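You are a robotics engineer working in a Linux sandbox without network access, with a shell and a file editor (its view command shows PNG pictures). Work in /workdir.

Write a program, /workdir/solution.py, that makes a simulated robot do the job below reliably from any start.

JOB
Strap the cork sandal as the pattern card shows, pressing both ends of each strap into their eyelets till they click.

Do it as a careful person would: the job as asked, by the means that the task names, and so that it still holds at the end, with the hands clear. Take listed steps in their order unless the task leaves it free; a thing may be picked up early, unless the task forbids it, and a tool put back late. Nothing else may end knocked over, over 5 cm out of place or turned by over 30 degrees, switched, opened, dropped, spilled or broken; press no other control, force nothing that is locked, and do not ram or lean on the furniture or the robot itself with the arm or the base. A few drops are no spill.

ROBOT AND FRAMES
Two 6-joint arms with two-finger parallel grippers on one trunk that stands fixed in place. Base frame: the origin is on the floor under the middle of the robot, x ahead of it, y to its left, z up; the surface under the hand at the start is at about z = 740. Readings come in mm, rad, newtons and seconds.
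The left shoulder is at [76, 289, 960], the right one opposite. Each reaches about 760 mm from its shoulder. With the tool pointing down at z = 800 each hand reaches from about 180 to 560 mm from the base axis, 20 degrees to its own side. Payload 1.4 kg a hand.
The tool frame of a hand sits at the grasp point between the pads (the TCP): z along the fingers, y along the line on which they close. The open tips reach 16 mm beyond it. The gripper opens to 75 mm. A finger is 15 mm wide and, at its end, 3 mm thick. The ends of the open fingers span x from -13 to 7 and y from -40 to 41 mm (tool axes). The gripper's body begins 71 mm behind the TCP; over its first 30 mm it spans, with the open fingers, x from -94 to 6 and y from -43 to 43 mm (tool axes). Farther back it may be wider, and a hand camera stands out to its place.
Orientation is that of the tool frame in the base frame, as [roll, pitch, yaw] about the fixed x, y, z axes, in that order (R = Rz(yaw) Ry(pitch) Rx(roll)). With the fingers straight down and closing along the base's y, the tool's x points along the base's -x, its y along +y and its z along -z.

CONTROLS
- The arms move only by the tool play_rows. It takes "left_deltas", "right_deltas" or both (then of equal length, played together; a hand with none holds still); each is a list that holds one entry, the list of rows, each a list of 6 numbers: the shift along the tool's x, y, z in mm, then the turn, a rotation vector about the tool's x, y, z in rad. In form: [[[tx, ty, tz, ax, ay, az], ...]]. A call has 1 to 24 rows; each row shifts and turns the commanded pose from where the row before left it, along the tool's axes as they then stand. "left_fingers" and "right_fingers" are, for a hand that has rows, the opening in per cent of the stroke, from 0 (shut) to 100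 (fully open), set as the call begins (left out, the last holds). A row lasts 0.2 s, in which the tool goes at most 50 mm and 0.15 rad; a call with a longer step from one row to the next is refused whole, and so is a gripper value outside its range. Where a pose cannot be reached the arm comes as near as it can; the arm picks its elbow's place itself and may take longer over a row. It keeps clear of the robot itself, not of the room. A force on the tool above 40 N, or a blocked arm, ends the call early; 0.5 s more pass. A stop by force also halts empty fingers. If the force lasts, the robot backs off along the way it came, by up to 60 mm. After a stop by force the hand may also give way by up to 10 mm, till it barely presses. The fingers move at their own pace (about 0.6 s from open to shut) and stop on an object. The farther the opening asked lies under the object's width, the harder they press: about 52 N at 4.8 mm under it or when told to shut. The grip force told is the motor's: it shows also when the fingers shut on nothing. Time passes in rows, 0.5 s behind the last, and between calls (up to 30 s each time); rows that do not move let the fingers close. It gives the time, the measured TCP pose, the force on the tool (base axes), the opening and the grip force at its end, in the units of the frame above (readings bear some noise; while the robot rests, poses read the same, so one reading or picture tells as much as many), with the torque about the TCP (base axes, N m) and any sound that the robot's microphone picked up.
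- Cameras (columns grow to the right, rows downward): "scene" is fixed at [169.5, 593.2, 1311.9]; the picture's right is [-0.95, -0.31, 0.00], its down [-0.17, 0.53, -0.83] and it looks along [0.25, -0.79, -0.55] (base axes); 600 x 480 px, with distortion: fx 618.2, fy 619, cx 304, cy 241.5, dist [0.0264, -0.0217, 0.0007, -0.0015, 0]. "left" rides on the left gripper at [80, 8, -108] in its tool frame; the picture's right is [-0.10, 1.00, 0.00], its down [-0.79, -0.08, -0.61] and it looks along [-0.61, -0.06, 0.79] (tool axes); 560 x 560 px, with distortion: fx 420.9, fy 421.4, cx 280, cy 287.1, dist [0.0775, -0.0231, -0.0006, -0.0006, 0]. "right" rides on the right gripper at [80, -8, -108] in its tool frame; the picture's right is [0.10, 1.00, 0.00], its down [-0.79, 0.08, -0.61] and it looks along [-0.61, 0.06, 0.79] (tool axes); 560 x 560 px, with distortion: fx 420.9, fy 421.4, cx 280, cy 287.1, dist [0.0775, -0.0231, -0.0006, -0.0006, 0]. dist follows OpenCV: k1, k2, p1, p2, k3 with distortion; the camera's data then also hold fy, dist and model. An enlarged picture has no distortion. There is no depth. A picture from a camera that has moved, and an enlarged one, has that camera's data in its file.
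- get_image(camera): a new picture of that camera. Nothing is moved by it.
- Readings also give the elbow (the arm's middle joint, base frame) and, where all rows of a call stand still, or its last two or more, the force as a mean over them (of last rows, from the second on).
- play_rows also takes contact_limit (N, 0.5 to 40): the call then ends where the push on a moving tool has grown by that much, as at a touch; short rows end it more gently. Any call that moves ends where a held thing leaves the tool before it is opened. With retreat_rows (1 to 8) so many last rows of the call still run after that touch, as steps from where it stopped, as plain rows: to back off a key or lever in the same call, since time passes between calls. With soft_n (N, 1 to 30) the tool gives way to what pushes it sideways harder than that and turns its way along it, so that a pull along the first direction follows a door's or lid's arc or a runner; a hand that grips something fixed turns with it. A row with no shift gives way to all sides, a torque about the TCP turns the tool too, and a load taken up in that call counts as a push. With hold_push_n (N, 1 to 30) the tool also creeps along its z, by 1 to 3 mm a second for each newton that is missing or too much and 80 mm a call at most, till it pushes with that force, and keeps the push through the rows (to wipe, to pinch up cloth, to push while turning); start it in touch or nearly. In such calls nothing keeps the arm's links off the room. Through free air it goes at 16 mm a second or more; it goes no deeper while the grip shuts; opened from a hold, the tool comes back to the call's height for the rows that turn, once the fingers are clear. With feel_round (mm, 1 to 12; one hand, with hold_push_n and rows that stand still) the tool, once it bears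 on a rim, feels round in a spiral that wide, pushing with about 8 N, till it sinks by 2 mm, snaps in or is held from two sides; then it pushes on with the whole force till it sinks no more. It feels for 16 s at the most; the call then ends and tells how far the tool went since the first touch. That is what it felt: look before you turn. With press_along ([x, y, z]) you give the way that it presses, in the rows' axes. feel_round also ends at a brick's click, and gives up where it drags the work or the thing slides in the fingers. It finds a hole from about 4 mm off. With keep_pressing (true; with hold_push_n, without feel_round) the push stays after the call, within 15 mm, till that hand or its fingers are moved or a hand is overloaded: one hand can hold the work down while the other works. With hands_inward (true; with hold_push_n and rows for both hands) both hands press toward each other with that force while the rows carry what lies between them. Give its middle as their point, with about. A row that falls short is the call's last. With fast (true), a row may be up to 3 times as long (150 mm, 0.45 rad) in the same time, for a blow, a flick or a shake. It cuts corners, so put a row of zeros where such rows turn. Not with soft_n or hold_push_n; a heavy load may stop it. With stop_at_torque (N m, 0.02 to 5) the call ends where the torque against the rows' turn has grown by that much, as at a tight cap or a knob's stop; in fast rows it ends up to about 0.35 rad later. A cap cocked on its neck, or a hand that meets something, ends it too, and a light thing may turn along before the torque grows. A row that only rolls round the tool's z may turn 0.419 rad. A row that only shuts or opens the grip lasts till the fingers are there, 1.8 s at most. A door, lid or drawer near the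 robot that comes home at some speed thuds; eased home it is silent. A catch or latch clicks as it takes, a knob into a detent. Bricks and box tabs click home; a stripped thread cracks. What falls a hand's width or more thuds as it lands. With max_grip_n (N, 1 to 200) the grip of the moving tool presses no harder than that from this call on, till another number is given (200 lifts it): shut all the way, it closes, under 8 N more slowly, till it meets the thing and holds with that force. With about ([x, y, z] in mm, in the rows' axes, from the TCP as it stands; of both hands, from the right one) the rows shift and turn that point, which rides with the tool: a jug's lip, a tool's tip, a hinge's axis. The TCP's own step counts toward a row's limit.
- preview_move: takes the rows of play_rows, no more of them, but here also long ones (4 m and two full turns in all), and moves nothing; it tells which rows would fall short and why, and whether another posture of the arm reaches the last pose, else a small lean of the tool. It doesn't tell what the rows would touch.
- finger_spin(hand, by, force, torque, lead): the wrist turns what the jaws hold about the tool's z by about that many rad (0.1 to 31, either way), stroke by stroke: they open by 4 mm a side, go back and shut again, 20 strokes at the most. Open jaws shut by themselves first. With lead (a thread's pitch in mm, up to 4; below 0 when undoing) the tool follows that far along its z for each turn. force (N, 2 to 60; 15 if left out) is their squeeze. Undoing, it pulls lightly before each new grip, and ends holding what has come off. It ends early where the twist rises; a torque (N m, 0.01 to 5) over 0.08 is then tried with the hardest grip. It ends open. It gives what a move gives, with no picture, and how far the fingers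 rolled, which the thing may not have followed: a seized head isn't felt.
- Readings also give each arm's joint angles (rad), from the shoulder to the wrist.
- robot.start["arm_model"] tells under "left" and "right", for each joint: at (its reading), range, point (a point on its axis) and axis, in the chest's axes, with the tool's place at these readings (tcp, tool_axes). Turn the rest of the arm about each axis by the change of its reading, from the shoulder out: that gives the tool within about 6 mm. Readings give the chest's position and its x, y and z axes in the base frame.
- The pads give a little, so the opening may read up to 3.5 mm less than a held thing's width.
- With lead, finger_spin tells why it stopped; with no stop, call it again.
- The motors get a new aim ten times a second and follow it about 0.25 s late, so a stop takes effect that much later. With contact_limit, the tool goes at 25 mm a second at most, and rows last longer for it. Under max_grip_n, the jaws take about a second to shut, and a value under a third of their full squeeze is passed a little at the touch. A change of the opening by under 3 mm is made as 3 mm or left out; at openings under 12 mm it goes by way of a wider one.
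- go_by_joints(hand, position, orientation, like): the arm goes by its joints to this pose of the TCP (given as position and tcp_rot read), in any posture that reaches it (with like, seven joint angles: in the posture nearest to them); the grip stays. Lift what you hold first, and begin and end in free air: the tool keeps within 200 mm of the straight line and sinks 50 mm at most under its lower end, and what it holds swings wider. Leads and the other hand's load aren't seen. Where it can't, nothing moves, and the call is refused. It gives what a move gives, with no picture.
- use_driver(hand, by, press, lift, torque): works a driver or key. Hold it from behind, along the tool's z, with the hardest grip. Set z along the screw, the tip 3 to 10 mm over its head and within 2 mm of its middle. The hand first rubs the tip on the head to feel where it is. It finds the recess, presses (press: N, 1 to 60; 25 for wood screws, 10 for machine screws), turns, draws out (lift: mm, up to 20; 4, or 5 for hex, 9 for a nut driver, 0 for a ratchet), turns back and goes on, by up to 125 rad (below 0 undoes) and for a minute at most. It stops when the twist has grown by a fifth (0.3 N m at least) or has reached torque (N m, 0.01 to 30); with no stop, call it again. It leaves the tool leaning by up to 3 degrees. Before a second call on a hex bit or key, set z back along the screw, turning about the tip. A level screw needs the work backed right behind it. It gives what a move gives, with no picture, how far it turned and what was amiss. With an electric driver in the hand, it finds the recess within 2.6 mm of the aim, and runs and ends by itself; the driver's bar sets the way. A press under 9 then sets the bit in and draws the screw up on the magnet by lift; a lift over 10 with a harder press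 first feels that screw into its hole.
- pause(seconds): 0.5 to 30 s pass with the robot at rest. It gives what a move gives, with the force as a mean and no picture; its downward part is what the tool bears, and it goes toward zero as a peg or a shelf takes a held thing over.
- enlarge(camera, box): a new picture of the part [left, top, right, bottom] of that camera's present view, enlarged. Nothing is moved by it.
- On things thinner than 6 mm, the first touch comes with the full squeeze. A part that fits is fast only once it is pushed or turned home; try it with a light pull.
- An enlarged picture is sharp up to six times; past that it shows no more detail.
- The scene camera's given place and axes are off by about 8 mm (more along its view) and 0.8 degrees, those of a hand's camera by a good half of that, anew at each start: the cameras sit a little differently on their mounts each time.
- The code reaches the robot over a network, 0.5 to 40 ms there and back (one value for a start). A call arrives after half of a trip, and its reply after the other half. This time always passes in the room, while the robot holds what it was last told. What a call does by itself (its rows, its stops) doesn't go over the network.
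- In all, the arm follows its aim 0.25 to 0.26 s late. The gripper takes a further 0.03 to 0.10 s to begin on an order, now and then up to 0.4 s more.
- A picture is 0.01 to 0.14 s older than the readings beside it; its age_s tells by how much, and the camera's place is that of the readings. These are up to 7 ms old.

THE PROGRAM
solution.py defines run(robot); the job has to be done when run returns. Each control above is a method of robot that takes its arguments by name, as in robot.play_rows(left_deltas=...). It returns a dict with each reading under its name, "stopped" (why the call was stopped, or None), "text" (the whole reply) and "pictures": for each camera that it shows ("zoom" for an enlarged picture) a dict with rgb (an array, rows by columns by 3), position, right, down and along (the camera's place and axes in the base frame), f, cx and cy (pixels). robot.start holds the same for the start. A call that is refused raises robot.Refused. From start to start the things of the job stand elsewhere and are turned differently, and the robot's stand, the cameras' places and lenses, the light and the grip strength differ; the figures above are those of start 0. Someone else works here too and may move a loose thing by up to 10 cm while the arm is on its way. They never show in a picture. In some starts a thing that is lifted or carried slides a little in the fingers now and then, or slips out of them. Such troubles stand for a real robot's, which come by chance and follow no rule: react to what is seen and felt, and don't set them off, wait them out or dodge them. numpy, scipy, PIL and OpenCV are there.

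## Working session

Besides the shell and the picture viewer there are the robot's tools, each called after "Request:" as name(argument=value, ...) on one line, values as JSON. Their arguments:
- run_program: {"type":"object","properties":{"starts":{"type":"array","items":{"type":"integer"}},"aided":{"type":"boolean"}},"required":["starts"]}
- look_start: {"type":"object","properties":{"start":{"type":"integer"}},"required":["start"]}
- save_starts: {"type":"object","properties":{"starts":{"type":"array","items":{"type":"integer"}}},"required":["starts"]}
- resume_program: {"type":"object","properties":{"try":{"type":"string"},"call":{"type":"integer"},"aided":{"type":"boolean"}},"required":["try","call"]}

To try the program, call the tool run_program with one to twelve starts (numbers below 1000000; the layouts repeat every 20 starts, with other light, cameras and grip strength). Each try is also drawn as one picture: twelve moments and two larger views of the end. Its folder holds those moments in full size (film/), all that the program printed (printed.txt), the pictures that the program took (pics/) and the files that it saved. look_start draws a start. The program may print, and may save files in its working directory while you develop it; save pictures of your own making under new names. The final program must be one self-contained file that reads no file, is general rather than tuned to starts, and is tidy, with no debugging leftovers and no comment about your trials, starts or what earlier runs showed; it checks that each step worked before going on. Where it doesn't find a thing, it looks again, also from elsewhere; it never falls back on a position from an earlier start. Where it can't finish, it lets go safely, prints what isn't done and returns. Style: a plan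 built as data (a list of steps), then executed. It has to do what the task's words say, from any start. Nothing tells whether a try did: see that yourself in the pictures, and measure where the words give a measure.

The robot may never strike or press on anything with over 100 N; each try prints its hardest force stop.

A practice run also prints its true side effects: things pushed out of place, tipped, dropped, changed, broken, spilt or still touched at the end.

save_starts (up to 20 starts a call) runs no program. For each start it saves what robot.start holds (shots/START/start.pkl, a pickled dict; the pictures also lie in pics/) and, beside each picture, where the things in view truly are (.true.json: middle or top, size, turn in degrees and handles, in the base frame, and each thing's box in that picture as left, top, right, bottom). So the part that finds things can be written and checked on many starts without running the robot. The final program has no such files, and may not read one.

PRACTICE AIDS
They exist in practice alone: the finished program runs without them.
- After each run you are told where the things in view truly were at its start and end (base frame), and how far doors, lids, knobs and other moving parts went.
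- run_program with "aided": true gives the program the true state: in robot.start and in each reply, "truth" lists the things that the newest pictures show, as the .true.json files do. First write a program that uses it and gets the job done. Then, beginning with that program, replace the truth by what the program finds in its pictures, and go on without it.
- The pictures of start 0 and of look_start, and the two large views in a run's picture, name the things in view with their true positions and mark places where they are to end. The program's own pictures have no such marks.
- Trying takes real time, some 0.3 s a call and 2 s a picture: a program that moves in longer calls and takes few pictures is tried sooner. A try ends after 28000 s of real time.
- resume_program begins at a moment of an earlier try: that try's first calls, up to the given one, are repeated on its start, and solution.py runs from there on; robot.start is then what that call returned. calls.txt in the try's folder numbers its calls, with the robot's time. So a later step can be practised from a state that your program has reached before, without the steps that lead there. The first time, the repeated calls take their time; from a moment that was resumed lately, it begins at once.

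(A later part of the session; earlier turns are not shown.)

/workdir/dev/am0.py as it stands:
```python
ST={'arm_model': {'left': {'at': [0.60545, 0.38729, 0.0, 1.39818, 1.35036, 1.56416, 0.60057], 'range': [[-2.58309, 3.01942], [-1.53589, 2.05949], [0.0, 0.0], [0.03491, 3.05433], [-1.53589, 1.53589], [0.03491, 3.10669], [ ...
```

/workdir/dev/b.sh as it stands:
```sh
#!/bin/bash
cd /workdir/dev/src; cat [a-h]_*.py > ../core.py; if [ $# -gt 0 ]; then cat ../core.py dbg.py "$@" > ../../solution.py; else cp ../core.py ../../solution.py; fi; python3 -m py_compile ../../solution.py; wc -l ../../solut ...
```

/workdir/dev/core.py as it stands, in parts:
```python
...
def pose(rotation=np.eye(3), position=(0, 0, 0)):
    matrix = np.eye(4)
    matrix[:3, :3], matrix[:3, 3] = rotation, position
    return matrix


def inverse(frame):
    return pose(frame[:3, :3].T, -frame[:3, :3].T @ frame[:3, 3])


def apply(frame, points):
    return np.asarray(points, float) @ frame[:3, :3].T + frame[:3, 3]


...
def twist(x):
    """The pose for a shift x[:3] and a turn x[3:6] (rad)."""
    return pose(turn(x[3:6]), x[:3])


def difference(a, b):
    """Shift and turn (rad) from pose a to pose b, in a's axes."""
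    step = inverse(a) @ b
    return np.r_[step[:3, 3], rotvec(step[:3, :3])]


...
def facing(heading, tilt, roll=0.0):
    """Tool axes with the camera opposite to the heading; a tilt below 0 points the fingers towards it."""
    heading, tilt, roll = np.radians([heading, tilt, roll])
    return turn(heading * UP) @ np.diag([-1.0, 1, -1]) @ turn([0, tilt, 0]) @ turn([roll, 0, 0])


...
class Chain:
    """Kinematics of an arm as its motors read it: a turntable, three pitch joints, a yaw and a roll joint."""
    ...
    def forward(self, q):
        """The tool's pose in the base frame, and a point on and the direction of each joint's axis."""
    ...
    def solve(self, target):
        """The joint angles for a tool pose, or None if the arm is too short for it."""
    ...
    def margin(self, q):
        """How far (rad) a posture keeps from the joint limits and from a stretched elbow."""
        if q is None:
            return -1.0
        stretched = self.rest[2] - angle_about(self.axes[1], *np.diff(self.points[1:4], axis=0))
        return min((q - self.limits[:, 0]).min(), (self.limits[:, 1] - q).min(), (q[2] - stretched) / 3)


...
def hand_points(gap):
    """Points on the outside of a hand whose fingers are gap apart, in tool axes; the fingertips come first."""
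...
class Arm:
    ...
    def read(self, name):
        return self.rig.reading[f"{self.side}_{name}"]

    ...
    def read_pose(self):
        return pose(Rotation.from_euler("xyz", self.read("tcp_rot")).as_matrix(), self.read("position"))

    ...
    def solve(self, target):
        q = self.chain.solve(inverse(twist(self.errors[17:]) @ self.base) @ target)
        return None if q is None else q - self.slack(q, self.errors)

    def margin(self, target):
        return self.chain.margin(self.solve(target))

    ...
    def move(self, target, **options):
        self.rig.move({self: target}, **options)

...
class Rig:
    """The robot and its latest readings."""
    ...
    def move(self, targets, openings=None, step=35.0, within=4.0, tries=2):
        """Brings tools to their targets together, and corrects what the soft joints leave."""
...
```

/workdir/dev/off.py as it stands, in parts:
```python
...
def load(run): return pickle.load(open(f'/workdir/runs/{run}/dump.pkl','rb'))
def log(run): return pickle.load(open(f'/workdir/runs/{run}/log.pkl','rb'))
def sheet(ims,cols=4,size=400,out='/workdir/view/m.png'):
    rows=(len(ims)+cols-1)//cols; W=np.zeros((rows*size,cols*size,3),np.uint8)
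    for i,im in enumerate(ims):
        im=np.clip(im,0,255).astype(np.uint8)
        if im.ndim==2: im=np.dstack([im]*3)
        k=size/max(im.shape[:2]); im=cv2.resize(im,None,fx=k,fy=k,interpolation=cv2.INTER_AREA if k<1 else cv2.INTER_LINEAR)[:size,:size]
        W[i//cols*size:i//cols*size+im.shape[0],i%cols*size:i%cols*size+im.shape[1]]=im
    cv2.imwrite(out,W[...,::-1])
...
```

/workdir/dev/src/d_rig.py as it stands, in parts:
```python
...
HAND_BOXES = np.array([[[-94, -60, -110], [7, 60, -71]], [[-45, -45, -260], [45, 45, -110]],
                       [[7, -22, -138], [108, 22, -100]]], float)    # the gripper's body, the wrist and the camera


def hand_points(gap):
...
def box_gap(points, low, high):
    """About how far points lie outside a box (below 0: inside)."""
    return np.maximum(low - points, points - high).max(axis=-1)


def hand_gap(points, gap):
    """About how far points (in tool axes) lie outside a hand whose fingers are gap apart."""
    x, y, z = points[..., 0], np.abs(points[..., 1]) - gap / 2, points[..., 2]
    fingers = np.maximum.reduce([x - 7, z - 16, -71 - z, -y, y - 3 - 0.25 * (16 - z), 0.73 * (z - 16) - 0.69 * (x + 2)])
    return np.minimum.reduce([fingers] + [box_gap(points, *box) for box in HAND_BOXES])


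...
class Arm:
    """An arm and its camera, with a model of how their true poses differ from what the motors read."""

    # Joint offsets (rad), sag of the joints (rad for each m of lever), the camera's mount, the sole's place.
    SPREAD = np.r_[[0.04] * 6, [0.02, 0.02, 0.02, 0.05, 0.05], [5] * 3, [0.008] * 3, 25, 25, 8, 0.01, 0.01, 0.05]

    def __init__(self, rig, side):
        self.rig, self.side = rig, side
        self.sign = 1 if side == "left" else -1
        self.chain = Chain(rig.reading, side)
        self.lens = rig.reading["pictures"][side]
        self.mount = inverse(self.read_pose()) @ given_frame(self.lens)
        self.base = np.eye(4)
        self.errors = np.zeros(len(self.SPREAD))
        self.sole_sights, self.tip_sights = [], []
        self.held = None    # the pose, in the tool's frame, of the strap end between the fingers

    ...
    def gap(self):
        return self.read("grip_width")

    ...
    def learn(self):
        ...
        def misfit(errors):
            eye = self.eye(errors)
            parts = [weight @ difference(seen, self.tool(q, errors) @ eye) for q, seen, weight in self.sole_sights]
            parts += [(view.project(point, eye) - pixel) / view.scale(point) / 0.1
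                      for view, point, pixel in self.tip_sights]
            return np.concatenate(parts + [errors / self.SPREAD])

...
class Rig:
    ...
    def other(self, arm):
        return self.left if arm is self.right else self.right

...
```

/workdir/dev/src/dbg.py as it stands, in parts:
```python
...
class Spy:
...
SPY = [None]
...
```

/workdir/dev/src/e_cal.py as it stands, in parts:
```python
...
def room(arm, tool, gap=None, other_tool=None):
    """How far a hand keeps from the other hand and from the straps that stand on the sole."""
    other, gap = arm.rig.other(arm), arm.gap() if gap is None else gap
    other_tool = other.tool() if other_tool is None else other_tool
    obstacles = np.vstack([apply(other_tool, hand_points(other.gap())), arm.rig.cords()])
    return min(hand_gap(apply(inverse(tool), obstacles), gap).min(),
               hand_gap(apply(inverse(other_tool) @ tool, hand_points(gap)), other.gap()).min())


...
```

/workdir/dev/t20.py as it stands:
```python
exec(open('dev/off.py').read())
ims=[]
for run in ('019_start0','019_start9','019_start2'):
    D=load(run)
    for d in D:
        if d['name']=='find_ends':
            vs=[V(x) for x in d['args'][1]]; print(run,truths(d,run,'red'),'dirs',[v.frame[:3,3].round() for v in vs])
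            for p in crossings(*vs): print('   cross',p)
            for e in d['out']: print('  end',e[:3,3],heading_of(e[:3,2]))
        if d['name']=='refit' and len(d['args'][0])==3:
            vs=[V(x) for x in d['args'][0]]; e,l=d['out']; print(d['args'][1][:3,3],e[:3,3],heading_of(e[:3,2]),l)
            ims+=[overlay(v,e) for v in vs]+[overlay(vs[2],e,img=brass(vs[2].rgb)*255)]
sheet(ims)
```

```bash
cd /workdir; cat > dev/t23.py <<'E'
exec(open('/workdir/dev/off.py').read())
P=lambda o,h:pose(Rotation.from_euler('xyz',o[h+'_tcp_rot']).as_matrix(),o[h+'_position'])
good=[]
for run in ['018_start0','018_start2','018_start9','019_start0','019_start2','019_start9','020_start21','020_start24','020_start30']:
    L=log(run); last=L[0][2]
    cmd={h:P(last,h) for h in('left','right')}; C={h:Chain(last,h) for h in cmd}
    for i,(n,k,o) in enumerate(L):
        if n!='play_rows': continue
        for h in('left','right'):
            if h+'_deltas' in k:
                for r in k[h+'_deltas'][0]: cmd[h]=cmd[h]@twist(np.array(r))
                d=difference(cmd[h],P(o,h)); big=np.linalg.norm(d[:3])>12
                pts=apply(P(o,h),hand_points(75)); j=pts[:,0].argmin()
                q=np.delete(o[h+'_joint angles'],2)
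                _,pp,_=C[h].forward(q)
                if big: print(run,i,h[0],'minx',pts[j].round(),hand_points(75)[j],q,'pts',pp[3].round(),'wr',apply(P(o,h),[0,0,-200]).round(),round(np.linalg.norm(d[:3])))
                else: good.append(np.r_[pts[j],q,apply(P(o,h),[0,0,-200])])
                if big or o['stopped']: cmd[h]=P(o,h)
good=np.array(good); print(good[np.argsort(good[:,0])[:30]])
print(C['left'].limits, C['left'].points, C['left'].rest)
E
python3 dev/t23.py
```

```text
020_start21 49 l minx [  45.  140. 1033.] [  45.  -45. -260.] [ 0.93 -0.23  2.77  0.    1.74  0.76] pts [ 149.  182. 1050.] wr [120. 161. 994.] 16
020_start21 51 l minx [  64.  167. 1019.] [  45.  -45. -260.] [ 0.74 -0.26  2.81 -0.11  1.68  0.57] pts [ 162.  206. 1044.] wr [142. 187. 987.] 77
020_start21 52 l minx [  63.  166. 1018.] [  45.  -45. -260.] [ 0.76 -0.25  2.81 -0.12  1.68  0.57] pts [ 161.  204. 1043.] wr [142. 185. 986.] 117
020_start21 131 r minx [ 83. -85. 975.] [  45.   45. -260.] [ 1.1   0.3   2.33 -0.15  1.87  0.07] pts [ 182.  -60. 1027.] wr [166. -61. 967.] 36
020_start21 132 r minx [ 83. -86. 975.] [  45.   45. -260.] [ 1.1   0.3   2.33 -0.15  1.87  0.07] pts [ 182.  -59. 1027.] wr [167. -61. 967.] 89
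020_start21 133 r minx [ 83. -86. 975.] [  45.   45. -260.] [ 1.1   0.3   2.33 -0.15  1.87  0.07] pts [ 182.  -59. 1028.] wr [167. -61. 967.] 68
020_start21 134 r minx [ 83. -85. 975.] [  45.   45. -260.] [ 1.1   0.3   2.33 -0.15  1.87  0.07] pts [ 182.  -59. 1028.] wr [167. -61. 967.] 76
020_start21 135 r minx [ 102.  126. 1040.] [ -45.   45. -260.] [ 1.28  0.78  1.42  1.07  2.08 -0.42] pts [ 186.  120. 1050.] wr [ 173.   78. 1020.] 20
020_start24 49 l minx [ 76.  58. 996.] [  45.   45. -260.] [1.11 0.28 2.23 0.11 2.05 1.08] pts [ 187.   44. 1051.] wr [149.  10. 987.] 88
020_start24 50 l minx [ 75.  58. 996.] [  45.   45. -260.] [1.11 0.28 2.23 0.11 2.05 1.08] pts [ 187.   44. 1051.] wr [148.  10. 987.] 128
020_start24 51 l minx [ 75.  58. 996.] [  45.   45. -260.] [1.11 0.28 2.23 0.11 2.05 1.08] pts [ 187.   44. 1051.] wr [148.  10. 987.] 18
020_start24 104 r minx [  99. -159.  993.] [  45.   45. -260.] [ 0.54 -0.19  2.81 -0.32  1.79  0.49] pts [ 183. -227. 1037.] wr [ 176. -198.  977.] 12
020_start24 139 r minx [ 83. -45. 989.] [  45.  -45. -260.] [0.95 0.14 2.39 0.34 2.24 1.6 ] pts [ 203.  -99. 1056.] wr [170. -49. 984.] 26
020_start24 140 r minx [ 82. -51. 988.] [  45.  -45. -260.] [0.95 0.12 2.42 0.3  2.24 1.57] pts [ 201. -105. 1055.] wr [169. -54. 983.] 52
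020_start30 47 l minx [ 41. 116. 994.] [  45.   45. -260.] [1.09 0.02 2.54 0.07 2.08 1.17] pts [ 157.  115. 1051.] wr [119.  76. 987.] 30
020_start30 70 l minx [ 132.  138. 1011.] [  45.  -45. -260.] [ 1.09  0.27  2.3   0.08  1.59 -0.38] pts [ 187.   57. 1041.] wr [192.  80. 986.] 49
020_start30 71 l minx [ 131.  136. 1011.] [  45.  -45. -260.] [ 1.09  0.27  2.29  0.08  1.6  -0.37] pts [ 186.   56. 1042.] wr [192.  78. 987.] 76
020_start30 110 r minx [  64.   52. 1057.] [ -45.   45. -260.] [ 1.32  0.48  1.85  1.13  2.12 -0.36] pts [ 151.   49. 1067.] wr [ 134.    1. 1045.] 13
020_start30 113 r minx [  62. -243. 1067.] [  45.   45. -260.] [ 0.97 -0.38  2.67  0.48  1.83 -0.41] pts [ 142. -179. 1089.] wr [ 135. -204. 1040.] 37
020_start30 132 r minx [  56. -211. 1018.] [  45.   45. -260.] [ 0.98 -0.22  2.71  0.13  1.89 -0.22] pts [ 148. -168. 1060.] wr [ 138. -181. 1005.] 88
020_start30 135 r minx [  13.  -98. 1002.] [  45.  -45. -260.] [1.23 0.07 2.39 0.47 2.36 1.16] pts [ 140.  -74. 1070.] wr [ 90. -58. 989.] 112
[[  18.28  -86.97 1035.35    1.35    0.61    1.58    0.74    2.12    0.63  104.11  -82.19 1019.18]
 [  21.18 -194.24 1016.94    1.     -0.4     2.72    0.35    2.22    0.9    97.71 -152.99 1007.4 ]
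 [  34.97  109.51  991.33    1.03   -0.08    2.61    0.21    2.21    1.38  120.54   91.81  987.31]
 [  38.06  -30.74 1041.15    1.14    0.05    2.29    0.61    2.17    1.77  124.64  -28.44 1028.94]
 [  38.07  -29.98 1040.96    1.14    0.05    2.29    0.61    2.17    1.78  124.63  -28.01 1028.63]
 [  38.15  -30.15 1040.76    1.25    0.36    1.93    0.57    2.11    1.58  120.46  -56.08 1026.56]
 [  40.39  -31.73 1043.4     1.24    0.36    1.91    0.58    2.11    1.58  122.66  -57.49 1028.64]
 [  41.31  116.16  993.64    1.09    0.02    2.54    0.07    2.08    1.17  118.89   76.3   986.96]
 [  44.96  -27.42 1039.79    1.23    0.35    1.94    0.55    2.12    1.57  127.89  -51.9  1026.63]
 [  46.62  -17.84 1044.38    1.13    0.11    2.23    0.62    2.15    1.77  132.83  -15.98 1029.73]
 [  65.     35.01 1003.45    1.17    0.34    2.14    0.2     2.02    1.17  136.93  -13.11  990.78]
 [  70.52  -65.76 1038.1     1.17    0.56    1.62    1.33    2.33    1.71  155.24  -64.97 1016.38]
 [  81.84 -167.87 1067.96    0.69   -0.33    2.67    0.18    1.59    0.58  156.62 -188.75 1027.68]
 [  82.73 -111.45 1103.85    1.13   -0.13    2.43    0.65    1.85   -0.67  152.84 -144.03 1062.94]
 [  82.79 -167.65 1067.44    0.68   -0.33    2.67    0.18    1.59    0.58  157.51 -188.54 1027.06]
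 [  83.74  -53.5  1037.84    0.93   -0.01    2.31    0.52    2.24    1.55  171.06  -56.15 1033.65]
 [  84.97   54.13 1040.92    1.12    0.39    1.87    0.68    2.16    1.74  171.4    57.29 1027.87]
 [  85.18  -50.1  1021.81    1.06    0.23    2.19    0.25    2.03    0.26  171.85  -50.88 1010.05]
 [  85.85 -155.48 1069.17    0.71   -0.29    2.64    0.17    1.61    0.61  160.66 -177.06 1029.33]
 [  86.28   90.59 1091.75    0.99    0.07    2.19    0.71    1.95    0.2   168.65   95.39 1062.7 ]
 [  86.89  -32.62 1041.04    1.09    0.31    1.98    0.64    2.16    1.74  173.39  -32.74 1028.09]
 [  92.5    51.01 1077.93    0.92   -0.04    2.35    0.59    1.92    1.86  173.63   64.98 1048.38]
 [  94.77  -29.33 1100.72    1.27    0.39    1.86    0.74    1.85   -0.54  164.64    1.39 1058.  ]
 [ 102.6  -180.72  940.25    0.58    0.15    2.81   -0.6     1.75    0.18  187.51 -199.27  930.48]
 [ 103.82   27.04  956.72    0.89    0.03    2.33    0.41    1.73    1.37  181.79   75.05 1043.94]
 [ 105.23 -182.77  937.65    0.57    0.16    2.81   -0.62    1.75    0.16  190.26 -201.36  929.06]
 [ 105.42 -182.02  939.96    0.57    0.16    2.8    -0.6     1.74    0.17  190.43 -200.22  930.38]
 [ 108.58  -27.98  989.19    0.99    0.29    1.87    0.8     1.74    0.7   200.75  -23.9  1075.66]
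 [ 111.25   60.57  934.98    1.11    0.65    1.46    1.32    2.11    1.55  189.09   82.3  1032.25]
 [ 112.08   81.34 1072.25    1.11    0.64    1.46    1.32    2.11    1.56  189.83   82.36 1032.19]]
[[-2.58  3.02]
 [-1.54  2.06]
 [ 0.03  3.05]
 [-1.54  1.54]
 [ 0.03  3.11]
 [-2.06  2.06]] [[  60.   299.9  919.1]
 [  74.1  285.7  960. ]
 [ 137.8  221.4 1208. ]
 [ 313.2   44.5 1247.5]
 [ 341.2   16.3 1173.6]
 [ 313.3   44.1 1138.2]] [0.79 0.35 1.3  1.48 1.57 0.78]
```

```bash
cd /workdir; cat > dev/src/x3.py <<'E'
def run(robot):
    robot = SPY[0] = Spy(robot); rig = Rig(robot)
    try:
        rig.move({a: pose(facing(0,-10),[290,340*a.sign,960]) for a in rig.arms},tries=1)
        rig.move({rig.left: pose(facing(0,0),[400,120,860])},tries=1)
        rng=np.random.default_rng(0); out=[]; arm=rig.left
        while len(out)<900:
            T=pose(facing(rng.uniform(-110,110),rng.uniform(-55,55),rng.uniform(-20,20)),[rng.uniform(180,420),rng.uniform(-200,250),rng.uniform(745,980)])
            q=arm.chain.solve(T)
            if arm.chain.margin(q)<0.03: continue
            mx=apply(T,hand_points(26))[:,0].min()
            if not 30<mx<200: continue
            o=robot.r.preview_move(left_deltas=[[difference(arm.read_pose(),T).tolist()]])
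            out.append((T,q,o['text']))
            if len(out)<25: print(round(mx),q,o['text'])
        pickle.dump(out,open('prev.pkl','wb'))
    except Exception: traceback.print_exc()
E
dev/b.sh x3.py
```

```text
1117 ../../solution.py
```

Request:
run_program(starts=[0])

```text
start 0: the program ran to its end; ended at 21 s after 902 calls; force stops 0; side effects: none; picture: runs/021_start0/film.png
truly, at the start (base frame, mm): red strap middle [291.0, -170.0, 744.0]; red strap end middle [215.0, -192.0, 746.0], turned -73.0 degrees; red strap end middle [366.0, -147.0, 746.0], turned -73.0 degrees; white strap middle [290.0, 94.0, 744.0]; white strap end middle [203.0, 106.0, 746.0], turned -98.0 degrees; white strap end middle [378.0, 82.0, 746.0], turned -98.0 degrees; green strap middle [424.0, -238.0, 744.0]; green strap end middle [326.0, -235.0, 746.0], turned -92.0 degrees; green strap end middle [522.0, -240.0, 746.0], turned -92.0 degrees; black strap middle [317.0, 39.0, 743.0]; black strap end middle [211.0, 6.0, 746.0], turned -73.0 degrees; black strap end middle [422.0, 72.0, 746.0], turned -73.0 degrees; heel plate middle [324.0, 214.0, 759.0], turned 180.0 degrees; heel tip middle [246.0, 214.0, 762.0], turned 180.0 degrees; block heel middle [399.0, 214.0, 764.0], turned 180.0 degrees; cork sandal sole middle [335.0, -69.0, 760.0], turned 0.0 degrees
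truly, at the end (base frame, mm): red strap middle [291.0, -170.0, 744.0]; red strap end middle [366.0, -147.0, 746.0], turned -73.0 degrees; white strap middle [290.0, 94.0, 744.0]; white strap end middle [203.0, 106.0, 746.0], turned -98.0 degrees; white strap end middle [378.0, 82.0, 746.0], turned -98.0 degrees; green strap middle [424.0, -238.0, 744.0]; green strap end middle [326.0, -235.0, 746.0], turned -92.0 degrees; green strap end middle [522.0, -240.0, 746.0], turned -92.0 degrees; black strap middle [317.0, 39.0, 743.0]; black strap end middle [211.0, 6.0, 746.0], turned -73.0 degrees; black strap end middle [422.0, 72.0, 746.0], turned -73.0 degrees; block heel middle [399.0, 214.0, 764.0], turned 180.0 degrees; heel plate middle [324.0, 214.0, 759.0], turned 180.0 degrees; parts board middle [325.0, 262.0, 752.0], turned -90.0 degrees; heel tip middle [246.0, 214.0, 762.0], turned 180.0 degrees; rubber tread middle [387.0, 302.0, 760.0], turned -180.0 degrees
2 -0.59] every row is in reach
181 [ 0.96  0.8   1.75 -0.04  1.81  0.26] every row is in reach
121 [1.11 0.61 1.37 0.92 2.17 0.75] every row is in reach
111 [ 1.18  0.74  2.04  0.78  1.74 -0.53] left hand would fall short: row 1 (row 1: the arm would meet the robot's body; short by 44.0 mm and 0.314 rad; no clear posture reaches the last pose from here)
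74 [ 0.42 -0.01  3.01 -0.15  1.5   1.43] left hand would fall short: row 1 (row 1: the arm would meet the robot's body; short by 36.0 mm and 0.157 rad; no clear posture reaches the last pose from here)
98 [1.21 0.69 1.27 0.54 2.16 0.95] every row is in reach
97 [0.81 0.03 2.13 0.77 1.26 1.18] every row is in reach
139 [0.91 0.2  1.79 1.   1.92 1.52] every row is in reach
182 [-0.07  0.38  2.78 -0.16  1.05  1.87] every row is in reach
197 [0.11 0.45 2.35 0.52 1.01 0.92] every row is in reach
87 [1.1  0.63 1.99 0.37 1.63 0.56] left hand would fall short: row 1 (row 1: the arm would meet the robot's body; short by 48.0 mm and 0.087 rad; no clear posture reaches the last pose from here; it does with the tool turned by [0.14, 0.227, 0.0] rad about the base axes)
116 [0.76 0.02 2.53 0.55 1.7  1.72] left hand would fall short: row 1 (row 1: the arm would meet the robot's body; short by 12.0 mm and 0.052 rad; no clear posture reaches the last pose from here; it does with the tool turned by [-0.052, 0.262, 0.017] rad about the base axes)
124 [1.03 0.41 1.82 0.75 1.33 1.9 ] every row is in reach
102 [0.58 0.23 2.48 0.52 1.91 0.69] every row is in reach
49 [ 1.08 -0.11  2.42  0.43  1.97  1.05] every row is in reach
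188 [ 0.53  0.21  2.04  1.28  1.63 -0.47] every row is in reach
164 [0.81 0.93 1.55 1.23 1.29 0.69] every row is in reach
176 [0.75 0.42 1.65 1.21 1.52 0.21] every row is in reach
183 [0.89 0.67 1.58 0.72 1.73 1.09] every row is in reach
183 [0.65 0.37 1.45 1.41 1.36 0.83] every row is in reach
107 [ 0.4  -0.21  2.8   0.09  1.31 -0.31] left hand would fall short: row 1 (row 1: the arm would meet the robot's body; short by 6.0 mm and 0.035 rad; no clear posture reaches the last pose from here; it does with the tool turned by [-0.175, 0.157, -0.122] rad about the base axes)
153 [ 0.29  0.27  2.94 -0.45  0.83 -1.02] left hand would fall short: row 1 (row 1: the arm would meet the robot's body; short by 18.0 mm and 0.14 rad; no clear posture reaches the last pose from here; it does with the tool turned by [-0.017, 0.175, -0.192] rad about the base axes)
141 [1.11 1.08 0.86 1.27 1.76 0.64] every row is in reach
```

```bash
cd /workdir; cat > dev/t24.py <<'E'
exec(open('/workdir/dev/off.py').read())
out=pickle.load(open('runs/021_start0/prev.pkl','rb')); st=log('020_start21')[0][2]
import collections,re
print(collections.Counter(re.sub(r'[-\d.]+','#',t)[:120] for _,_,t in out))
exec(open('dev/am0.py').read())
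C=Chain(ST,'left')
bad=np.array(["body" in t for _,_,t in out]); last=np.array(['no clear posture' in t for _,_,t in out])
Q=np.array([q for _,q,_ in out]); T=np.array([t for t,_,_ in out])
H=np.array([apply(t,hand_points(26)) for t in T])
W=np.array([apply(t,[0,0,-200]) for t in T]); F=np.array([C.forward(q)[1][3] for q in Q])
import matplotlib; matplotlib.use('Agg'); import matplotlib.pyplot as plt
fig,ax=plt.subplots(2,3,figsize=(16,10)); ax=ax.ravel()
c=np.where(last,'r',np.where(bad,'orange','b'))
ax[0].scatter(W[:,1],W[:,0],c=c,s=8); ax[0].set_title('wrist y,x')
ax[1].scatter(W[:,2],W[:,0],c=c,s=8); ax[1].set_title('wrist z,x')
ax[2].scatter(Q[:,2],Q[:,3],c=c,s=8); ax[2].set_title('q2,q3')
ax[3].scatter(F[:,1],F[:,0],c=c,s=8); ax[3].set_title('forearm end y,x')
ax[4].scatter(F[:,2],F[:,0],c=c,s=8); ax[4].set_title('forearm end z,x')
ax[5].scatter(H[:,:,0].min(1),F[:,0],c=c,s=8); ax[5].set_title('minx, forearm x')
plt.tight_layout(); plt.savefig('view/m.png',dpi=80)
E
python3 dev/t24.py
```

```text
Counter({'every row is in reach': 746, "left hand would fall short: row # (row #: the arm would meet the robot's body; short by # mm and # rad; no clear posture": 152, "left hand would fall short: row # (row #: the arm would meet the robot's body; short by # mm and # rad; another posture ": 1, 'left hand would fall short: row # (row #: the arm would meet the other arm; short by # mm and # rad; no clear posture re': 1})Traceback (most recent call last):
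  File "/workdir/dev/t24.py", line 11, in <module>
    import matplotlib; matplotlib.use('Agg'); import matplotlib.pyplot as plt
    ^^^^^^^^^^^^^^^^^
ModuleNotFoundError: No module named 'matplotlib'
```

```bash
cd /workdir; cat >> dev/off.py <<'E'
def scatter(x,y,cols,title='',size=500):
    im=np.full((size,size,3),255,np.uint8); x=np.array(x,float); y=np.array(y,float); lo=np.array([x.min(),y.min()]); hi=np.array([x.max(),y.max()])
    P=lambda a,b:(int(40+(a-lo[0])/(hi[0]-lo[0]+1e-9)*(size-55)),int(size-30-(b-lo[1])/(hi[1]-lo[1]+1e-9)*(size-55)))
    for t in np.linspace(0,1,6):
        a,b=lo+t*(hi-lo); cv2.line(im,P(a,lo[1]),P(a,hi[1]),(220,220,220)); cv2.line(im,P(lo[0],b),P(hi[0],b),(220,220,220))
        cv2.putText(im,'%.3g'%a,(P(a,0)[0]-15,size-10),0,0.4,(0,0,0)); cv2.putText(im,'%.3g'%b,(0,P(0,b)[1]),0,0.4,(0,0,0))
    for a,b,c in zip(x,y,cols): cv2.circle(im,P(a,b),2,tuple(int(v) for v in c),-1)
    cv2.putText(im,title,(50,15),0,0.5,(0,0,0)); return im
E
sed -i '/^import matplotlib/,$d' dev/t24.py; cat >> dev/t24.py <<'E'
c=[(255,0,0) if b else (0,0,255) for b in bad]
sheet([scatter(W[:,1],W[:,0],c,'wrist y,x'),scatter(W[:,2],W[:,0],c,'wrist z,x'),scatter(Q[:,2],Q[:,3],c,'q2,q3'),scatter(F[:,1],F[:,0],c,'forearm y,x'),scatter(F[:,2],F[:,0],c,'forearm z,x'),scatter(Q[:,0],Q[:,2],c,'q0,q2')],3,500)
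E
python3 dev/t24.py
```

```text
Counter({'every row is in reach': 746, "left hand would fall short: row # (row #: the arm would meet the robot's body; short by # mm and # rad; no clear posture": 152, "left hand would fall short: row # (row #: the arm would meet the robot's body; short by # mm and # rad; another posture ": 1, 'left hand would fall short: row # (row #: the arm would meet the other arm; short by # mm and # rad; no clear posture re': 1})
```

View /workdir/view/m.png

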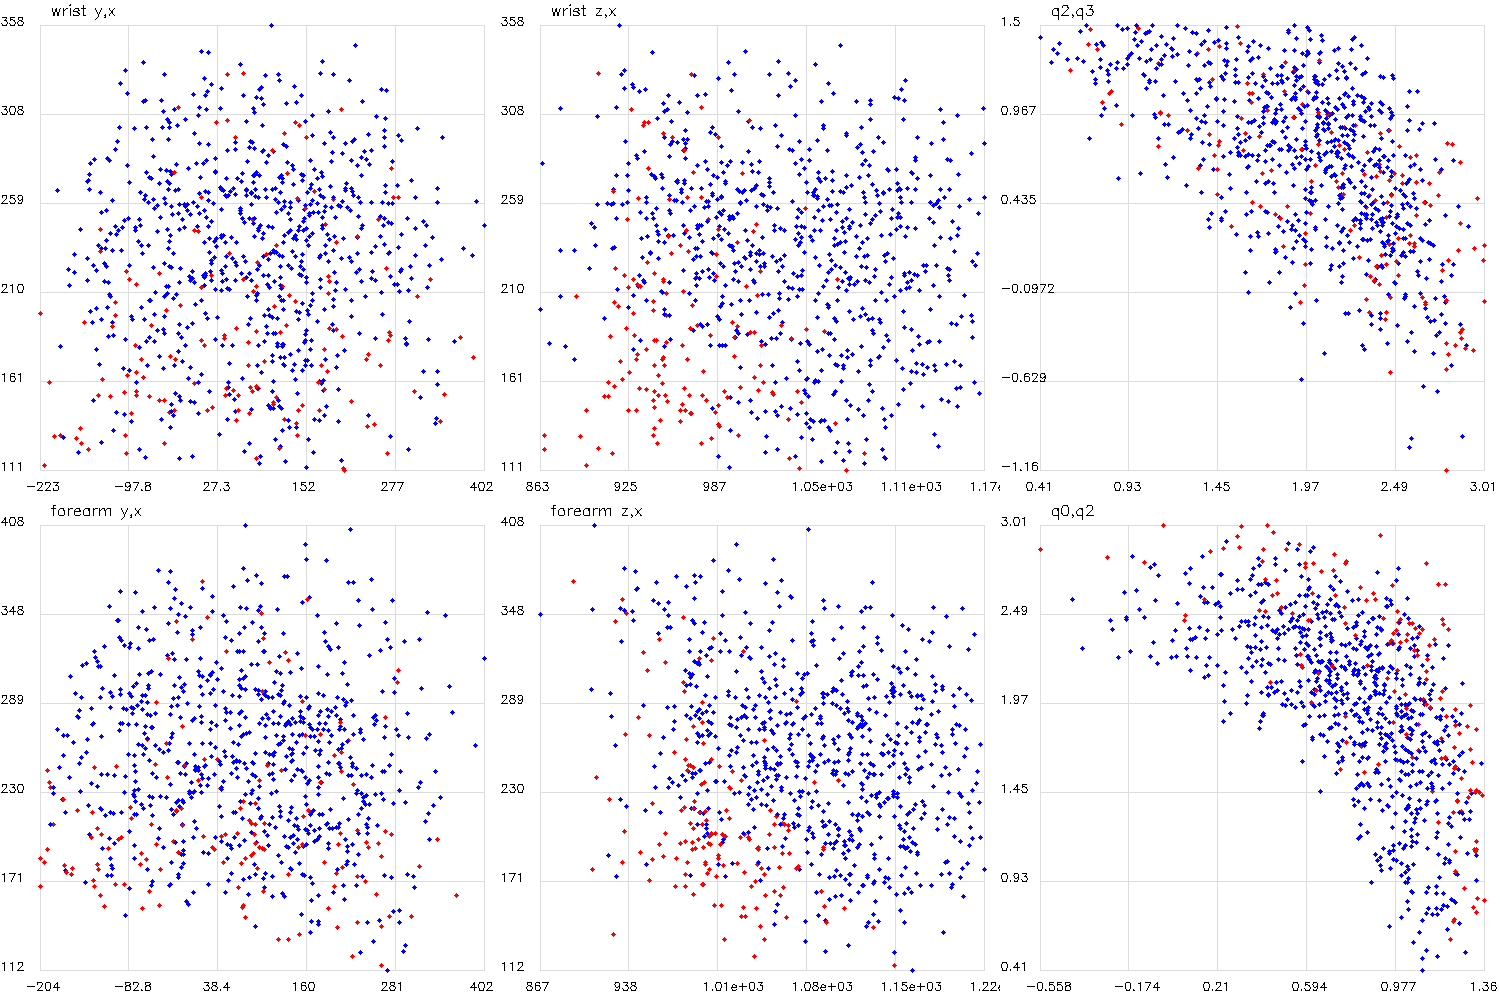

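```bash
cd /workdir; sed -i '/^c=\[(255/,$d' dev/t24.py; cat >> dev/t24.py <<'E'
best=[]
for X in range(80,200,5):
  for Z in range(900,1100,10):
    for k in (0,0.3,0.6,1):
        g=np.maximum(H[...,0]-X,H[...,2]-Z+k*(H[...,0]-X)).min(1)
        miss=(bad&(g>0)).sum(); fa=(~bad&(g<=0)).sum(); best.append((3*miss+fa,miss,fa,X,Z,k))
best.sort(); print(best[:10])
_,_,_,X,Z,k=best[0]; g=np.maximum(H[...,0]-X,H[...,2]-Z+k*(H[...,0]-X)); j=g.argmin(1); g=g.min(1)
for i in np.flatnonzero(bad&(g>0)): print(g[i].round(),H[i,j[i]].round(),hand_points(26)[j[i]],Q[i],re.search(r'short by \S+',out[i][2])[0])
print()
for i in np.flatnonzero(~bad&(g<-25)): print(g[i].round(),H[i,j[i]].round(),hand_points(26)[j[i]],Q[i])
E
python3 dev/t24.py
```

```text
Counter({'every row is in reach': 746, "left hand would fall short: row # (row #: the arm would meet the robot's body; short by # mm and # rad; no clear posture": 152, "left hand would fall short: row # (row #: the arm would meet the robot's body; short by # mm and # rad; another posture ": 1, 'left hand would fall short: row # (row #: the arm would meet the other arm; short by # mm and # rad; no clear posture re': 1})
[(np.int64(162), np.int64(7), np.int64(141), 170, 900, 0), (np.int64(164), np.int64(16), np.int64(116), 165, 900, 0), (np.int64(180), np.int64(2), np.int64(174), 175, 900, 0), (np.int64(181), np.int64(7), np.int64(160), 170, 900, 0.3), (np.int64(181), np.int64(35), np.int64(76), 155, 900, 0), (np.int64(184), np.int64(30), np.int64(94), 160, 900, 0), (np.int64(185), np.int64(16), np.int64(137), 165, 900, 0.3), (np.int64(186), np.int64(7), np.int64(165), 170, 910, 0), (np.int64(188), np.int64(16), np.int64(140), 165, 910, 0), (np.int64(188), np.int64(32), np.int64(92), 155, 900, 0.3)]
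1.0 [171. -62. 877.] [  7.  60. -71.] [0.97 0.7  1.85 0.41 0.93 1.99] short by 19.0
1.0 [171. 141. 813.] [  7. -15.  16.] [0.84 1.01 1.56 1.49 1.54 0.06] short by 12.0
2.0 [172. 246. 860.] [  7.  60. -71.] [0.07 0.4  2.48 0.61 0.97 0.74] short by 8.0
0.0 [170. 211. 782.] [  7. -15.  16.] [ 0.61  0.8   1.98  1.1   1.57 -0.12] short by 7.0
40.0 [122. 257. 940.] [ 108.   22. -100.] [ 0.62 -0.89  2.61  0.56  1.32  0.03] short by 14.0
5.0 [175. 233. 848.] [  7.  60. -71.] [0.06 0.54 2.45 0.57 1.02 1.02] short by 3.0
7.0 [177.  -4. 839.] [ 7. 15. 16.] [0.76 0.57 1.89 0.94 1.01 1.53] short by 6.0

-45.0 [112. 164. 855.] [ 108.  -22. -100.] [0.58 0.23 2.48 0.52 1.91 0.69]
-31.0 [128. 140. 869.] [ 108.   22. -100.] [ 0.4  -0.02  2.66  0.44  1.76  1.23]
-28.0 [121. 137. 872.] [-94. -60. -71.] [ 1.15  0.26  2.31  1.21  2.14 -0.4 ]
-48.0 [119. 150. 852.] [ 108.    0. -100.] [ 0.94 -0.09  2.53  0.49  2.35  0.94]
-27.0 [ 95. 163. 873.] [ 108.   22. -100.] [ 0.98 -0.33  2.69  0.09  1.71  0.53]
-26.0 [ 141. -129.  874.] [ 108.   22. -119.] [1.26 0.81 1.18 1.35 2.49 1.85]
-25.0 [145. 105. 862.] [ 108.   22. -138.] [0.87 0.22 2.31 0.37 2.3  0.93]
-59.0 [111.   1. 838.] [ 108.  -22. -100.] [1.26 0.36 2.09 0.18 2.16 0.52]
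-33.0 [137. -84. 864.] [ 108.   22. -100.] [1.24 0.67 1.44 1.06 2.42 1.52]
-38.0 [128.  68. 862.] [ 108.  -22. -100.] [0.9  0.68 1.91 0.71 1.64 0.53]
-38.0 [107. 156. 862.] [  45.  -45. -260.] [ 1.03  0.61  2.58 -0.97  1.65 -0.19]
-29.0 [ 98. -68. 871.] [ 108.   22. -100.] [1.06 0.53 1.99 0.44 1.62 1.51]
-29.0 [141.  49. 868.] [ 108.  -22. -138.] [ 1.07  0.26  2.27 -0.21  1.74  0.22]
-34.0 [ 127. -179.  866.] [ 108.   22. -100.] [1.16 1.2  0.73 1.15 1.7  1.31]
-35.0 [121. 122. 865.] [  45.   45. -260.] [ 0.69  0.47  2.65 -0.67  2.35  0.93]
-31.0 [131. 313. 869.] [ 108.    0. -100.] [ 0.14 -0.9   2.83  0.69  0.74 -0.78]
-28.0 [142. -13. 864.] [ 108.  -22. -119.] [1.14 0.29 2.08 0.33 2.37 0.85]
-44.0 [126. 165. 856.] [  45.  -45. -260.] [ 0.95  0.65  2.57 -1.03  1.53 -0.18]
-47.0 [123. 338. 852.] [ 108.  -22. -100.] [ 0.25 -0.59  2.92  0.29  1.31 -0.63]
-34.0 [136. 101. 861.] [ 108.  -22. -100.] [0.91 0.11 2.4  0.06 1.67 0.32]
-51.0 [ 85. 140. 849.] [ 108.   22. -100.] [ 0.99 -0.25  2.76 -0.03  1.83  0.75]
-39.0 [122. 198. 861.] [ 108.   22. -100.] [ 0.57 -0.22  2.71  0.18  1.78  0.6 ]
-57.0 [ 94. 109. 843.] [ 108.   22. -100.] [0.96 0.07 2.55 0.12 1.85 0.89]
-26.0 [118.  -8. 874.] [ 108.  -22. -100.] [1.01 0.52 1.9  0.64 1.78 0.87]
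-28.0 [114.  98. 872.] [-94. -60. -71.] [ 1.19  0.5   2.06  1.44  2.02 -0.31]
-40.0 [126. 249. 860.] [ 108.   22. -100.] [0.6  0.01 2.63 0.22 1.31 0.06]
-52.0 [115. -16. 848.] [ 108.   22. -100.] [1.06 0.48 1.99 0.5  1.91 1.23]
-26.0 [118. -55. 874.] [ 108.   22. -100.] [1.18 0.36 1.93 0.99 2.18 2.  ]
```

```bash
cd /workdir; sed -i 's/range(900,1100,10)/range(760,920,10)/; s/range(80,200,5)/range(130,220,5)/' dev/t24.py; python3 dev/t24.py
```

```text
Counter({'every row is in reach': 746, "left hand would fall short: row # (row #: the arm would meet the robot's body; short by # mm and # rad; no clear posture": 152, "left hand would fall short: row # (row #: the arm would meet the robot's body; short by # mm and # rad; another posture ": 1, 'left hand would fall short: row # (row #: the arm would meet the other arm; short by # mm and # rad; no clear posture re': 1})
[(np.int64(104), np.int64(12), np.int64(68), 175, 860, 0), (np.int64(106), np.int64(8), np.int64(82), 180, 860, 0), (np.int64(108), np.int64(12), np.int64(72), 185, 840, 0.3), (np.int64(108), np.int64(15), np.int64(63), 180, 850, 0), (np.int64(114), np.int64(19), np.int64(57), 180, 840, 0.3), (np.int64(117), np.int64(18), np.int64(63), 185, 840, 0), (np.int64(118), np.int64(12), np.int64(82), 185, 850, 0), (np.int64(118), np.int64(22), np.int64(52), 175, 850, 0), (np.int64(119), np.int64(13), np.int64(80), 180, 850, 0.3), (np.int64(119), np.int64(17), np.int64(68), 175, 850, 0.3)]
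7.0 [182. 134. 838.] [  7.  26. -30.] [0.76 0.02 2.53 0.55 1.7  1.72] short by 12.0
6.0 [ 181. -161.  865.] [-35. -26. -25.] [ 1.29  0.54  1.83  0.18  1.63 -0.37] short by 25.0
0.0 [175. 107. 856.] [-12. -17.   6.] [ 1.11  0.22  2.11  0.96  1.67 -0.49] short by 15.0
14.0 [189.  65. 845.] [  7. -26. -30.] [ 0.97  0.18  2.31  0.36  1.4  -0.4 ] short by 6.0
0.0 [175. 272. 857.] [  7. -26. -30.] [-0.11 -0.47  2.79  0.79  0.91 -1.76] short by 21.0
0.0 [172. 246. 860.] [  7.  60. -71.] [0.07 0.4  2.48 0.61 0.97 0.74] short by 8.0
15.0 [190. 102. 845.] [  7. -26. -30.] [ 0.96  0.16  2.33  0.48  1.51 -0.47] short by 7.0
6.0 [181. 119. 857.] [ 7. 15. 16.] [ 0.88 -0.43  2.61  0.72  1.73  2.02] short by 10.0
80.0 [122. 257. 940.] [ 108.   22. -100.] [ 0.62 -0.89  2.61  0.56  1.32  0.03] short by 14.0
18.0 [193. 174. 878.] [ 7. 15. 16.] [ 0.89 -0.56  2.58  0.71  1.72  0.36] short by 17.0
12.0 [187. 104. 853.] [  7. -21.  -5.] [ 1.13  0.43  1.95  1.02  1.83 -0.18] short by 4.0
2.0 [177.  -4. 839.] [ 7. 15. 16.] [0.76 0.57 1.89 0.94 1.01 1.53] short by 6.0

-32.0 [143. 108. 817.] [  45.  -45. -185.] [ 1.03  0.61  2.58 -0.97  1.65 -0.19]
-25.0 [150. -29. 817.] [ 108.  -22. -138.] [1.09 0.74 1.78 0.14 1.89 0.44]
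```

```bash
cd /workdir; python3 - <<'E'
import re
p='dev/src/d_rig.py'; s=open(p).read()
s=s.replace('''    # Joint offsets (rad), sag of the joints (rad for each m of lever), the camera's mount, the sole's place.
    SPREAD = np.r_[[0.04] * 6, [0.02, 0.02, 0.02, 0.05, 0.05], [5] * 3, [0.008] * 3, 25, 25, 8, 0.01, 0.01, 0.05]
''','''    # Joint offsets (rad), sag of the joints (rad for each m of lever), the camera's mount, the sole's place.
    USUAL = np.r_[[0] * 6, [0.005, 0.003, 0.011, 0.093, 0.138], [0] * 12]
    SPREAD = np.r_[[0.04] * 6, [0.007, 0.004, 0.008, 0.04, 0.05], [5] * 3, [0.008] * 3, 25, 25, 8, 0.01, 0.01, 0.05]
''')
s=s.replace("self.errors = np.zeros(len(self.SPREAD))","self.errors = self.USUAL")
s=s.replace("parts + [errors / self.SPREAD]","parts + [(errors - self.USUAL) / self.SPREAD]")
s=s.replace('''[[7, -22, -138], [108, 22, -100]]], float)    # the gripper's body, the wrist and the camera
''','''[[7, -22, -138], [108, 22, -100]]], float)    # the gripper's body, the wrist and the camera
TRUNK = np.array([[-500, -500, 0], [180, 500, 865]])                  # in the base frame
''')
open(p,'w').write(s)
p='dev/src/e_cal.py'; s=open(p).read()
s=s.replace('''    """How far a hand keeps from the other hand and from the straps that stand on the sole."""''','''    """How far a hand keeps from the other hand, from the trunk and from the straps that stand on the sole."""''')
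s=s.replace('''               hand_gap(apply(inverse(other_tool) @ tool, hand_points(gap)), other.gap()).min())''','''               hand_gap(apply(inverse(other_tool) @ tool, hand_points(gap)), other.gap()).min(),
               box_gap(apply(inverse(arm.base) @ tool, hand_points(gap)), *TRUNK).min())''')
open(p,'w').write(s)
E
dev/b.sh; python3 dev/t20.py
```

```text
1067 ../../solution.py
019_start0 [('red s', array([-120., -123.,  -26.]), -73.0, 90), ('red s', array([ 31., -78., -26.]), -73.0, 90)] dirs [array([-24., -59., 267.]), array([  16., -238.,  278.])]
   cross [ 28.72 -80.59 -29.31]
   cross [  -5.13 -167.78  -26.79]
   cross [ 186.76 -172.22  -26.7 ]
  end [ 33.45 -79.21 -26.56] 16.90425336751017
[ 33.45 -79.21 -26.56] [ 33.81 -78.61 -26.98] 16.892188255354675 [np.float64(32.9), np.float64(30.799999999999997), np.float64(9.1)]
019_start9 [('red s', array([-89., -94., -26.]), -82.0, 90), ('red s', array([ 68., -72., -26.]), -82.0, 90)] dirs [array([  -0., -157.,  284.]), array([   7., -294.,  253.])]
   cross [  95.07 -178.11  -24.58]
   cross [  34.84 -165.    167.44]
   cross [ 64.   -75.97 -24.96]
   cross [  23.85 -124.31  158.73]
  end [ 66.11 -75.89 -24.79] 10.725573897873675
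[ 66.11 -75.89 -24.79] [ 65.83 -73.39 -25.7 ] 8.454409102688794 [np.float64(50.4), np.float64(28.0), np.float64(7.0)]
019_start2 [('red s', array([ -55., -122.,  -26.]), -93.0, 90), ('red s', array([ 103., -130.,  -26.]), -93.0, 90)] dirs [array([ -9., -55., 265.]), array([ -20., -190.,  277.])]
   cross [ 104.96 -132.42  -34.6 ]
   cross [ -49.82 -124.27  -35.51]
   cross [  55.73 -174.15  -32.62]
019_start2 [('red s', array([ -55., -122.,  -26.]), -93.0, 90), ('red s', array([ 103., -130.,  -26.]), -93.0, 90)] dirs [array([-168.,  -34.,  263.]), array([-157., -240.,  280.])]
   cross [ -49.99 -124.22  -32.13]
```

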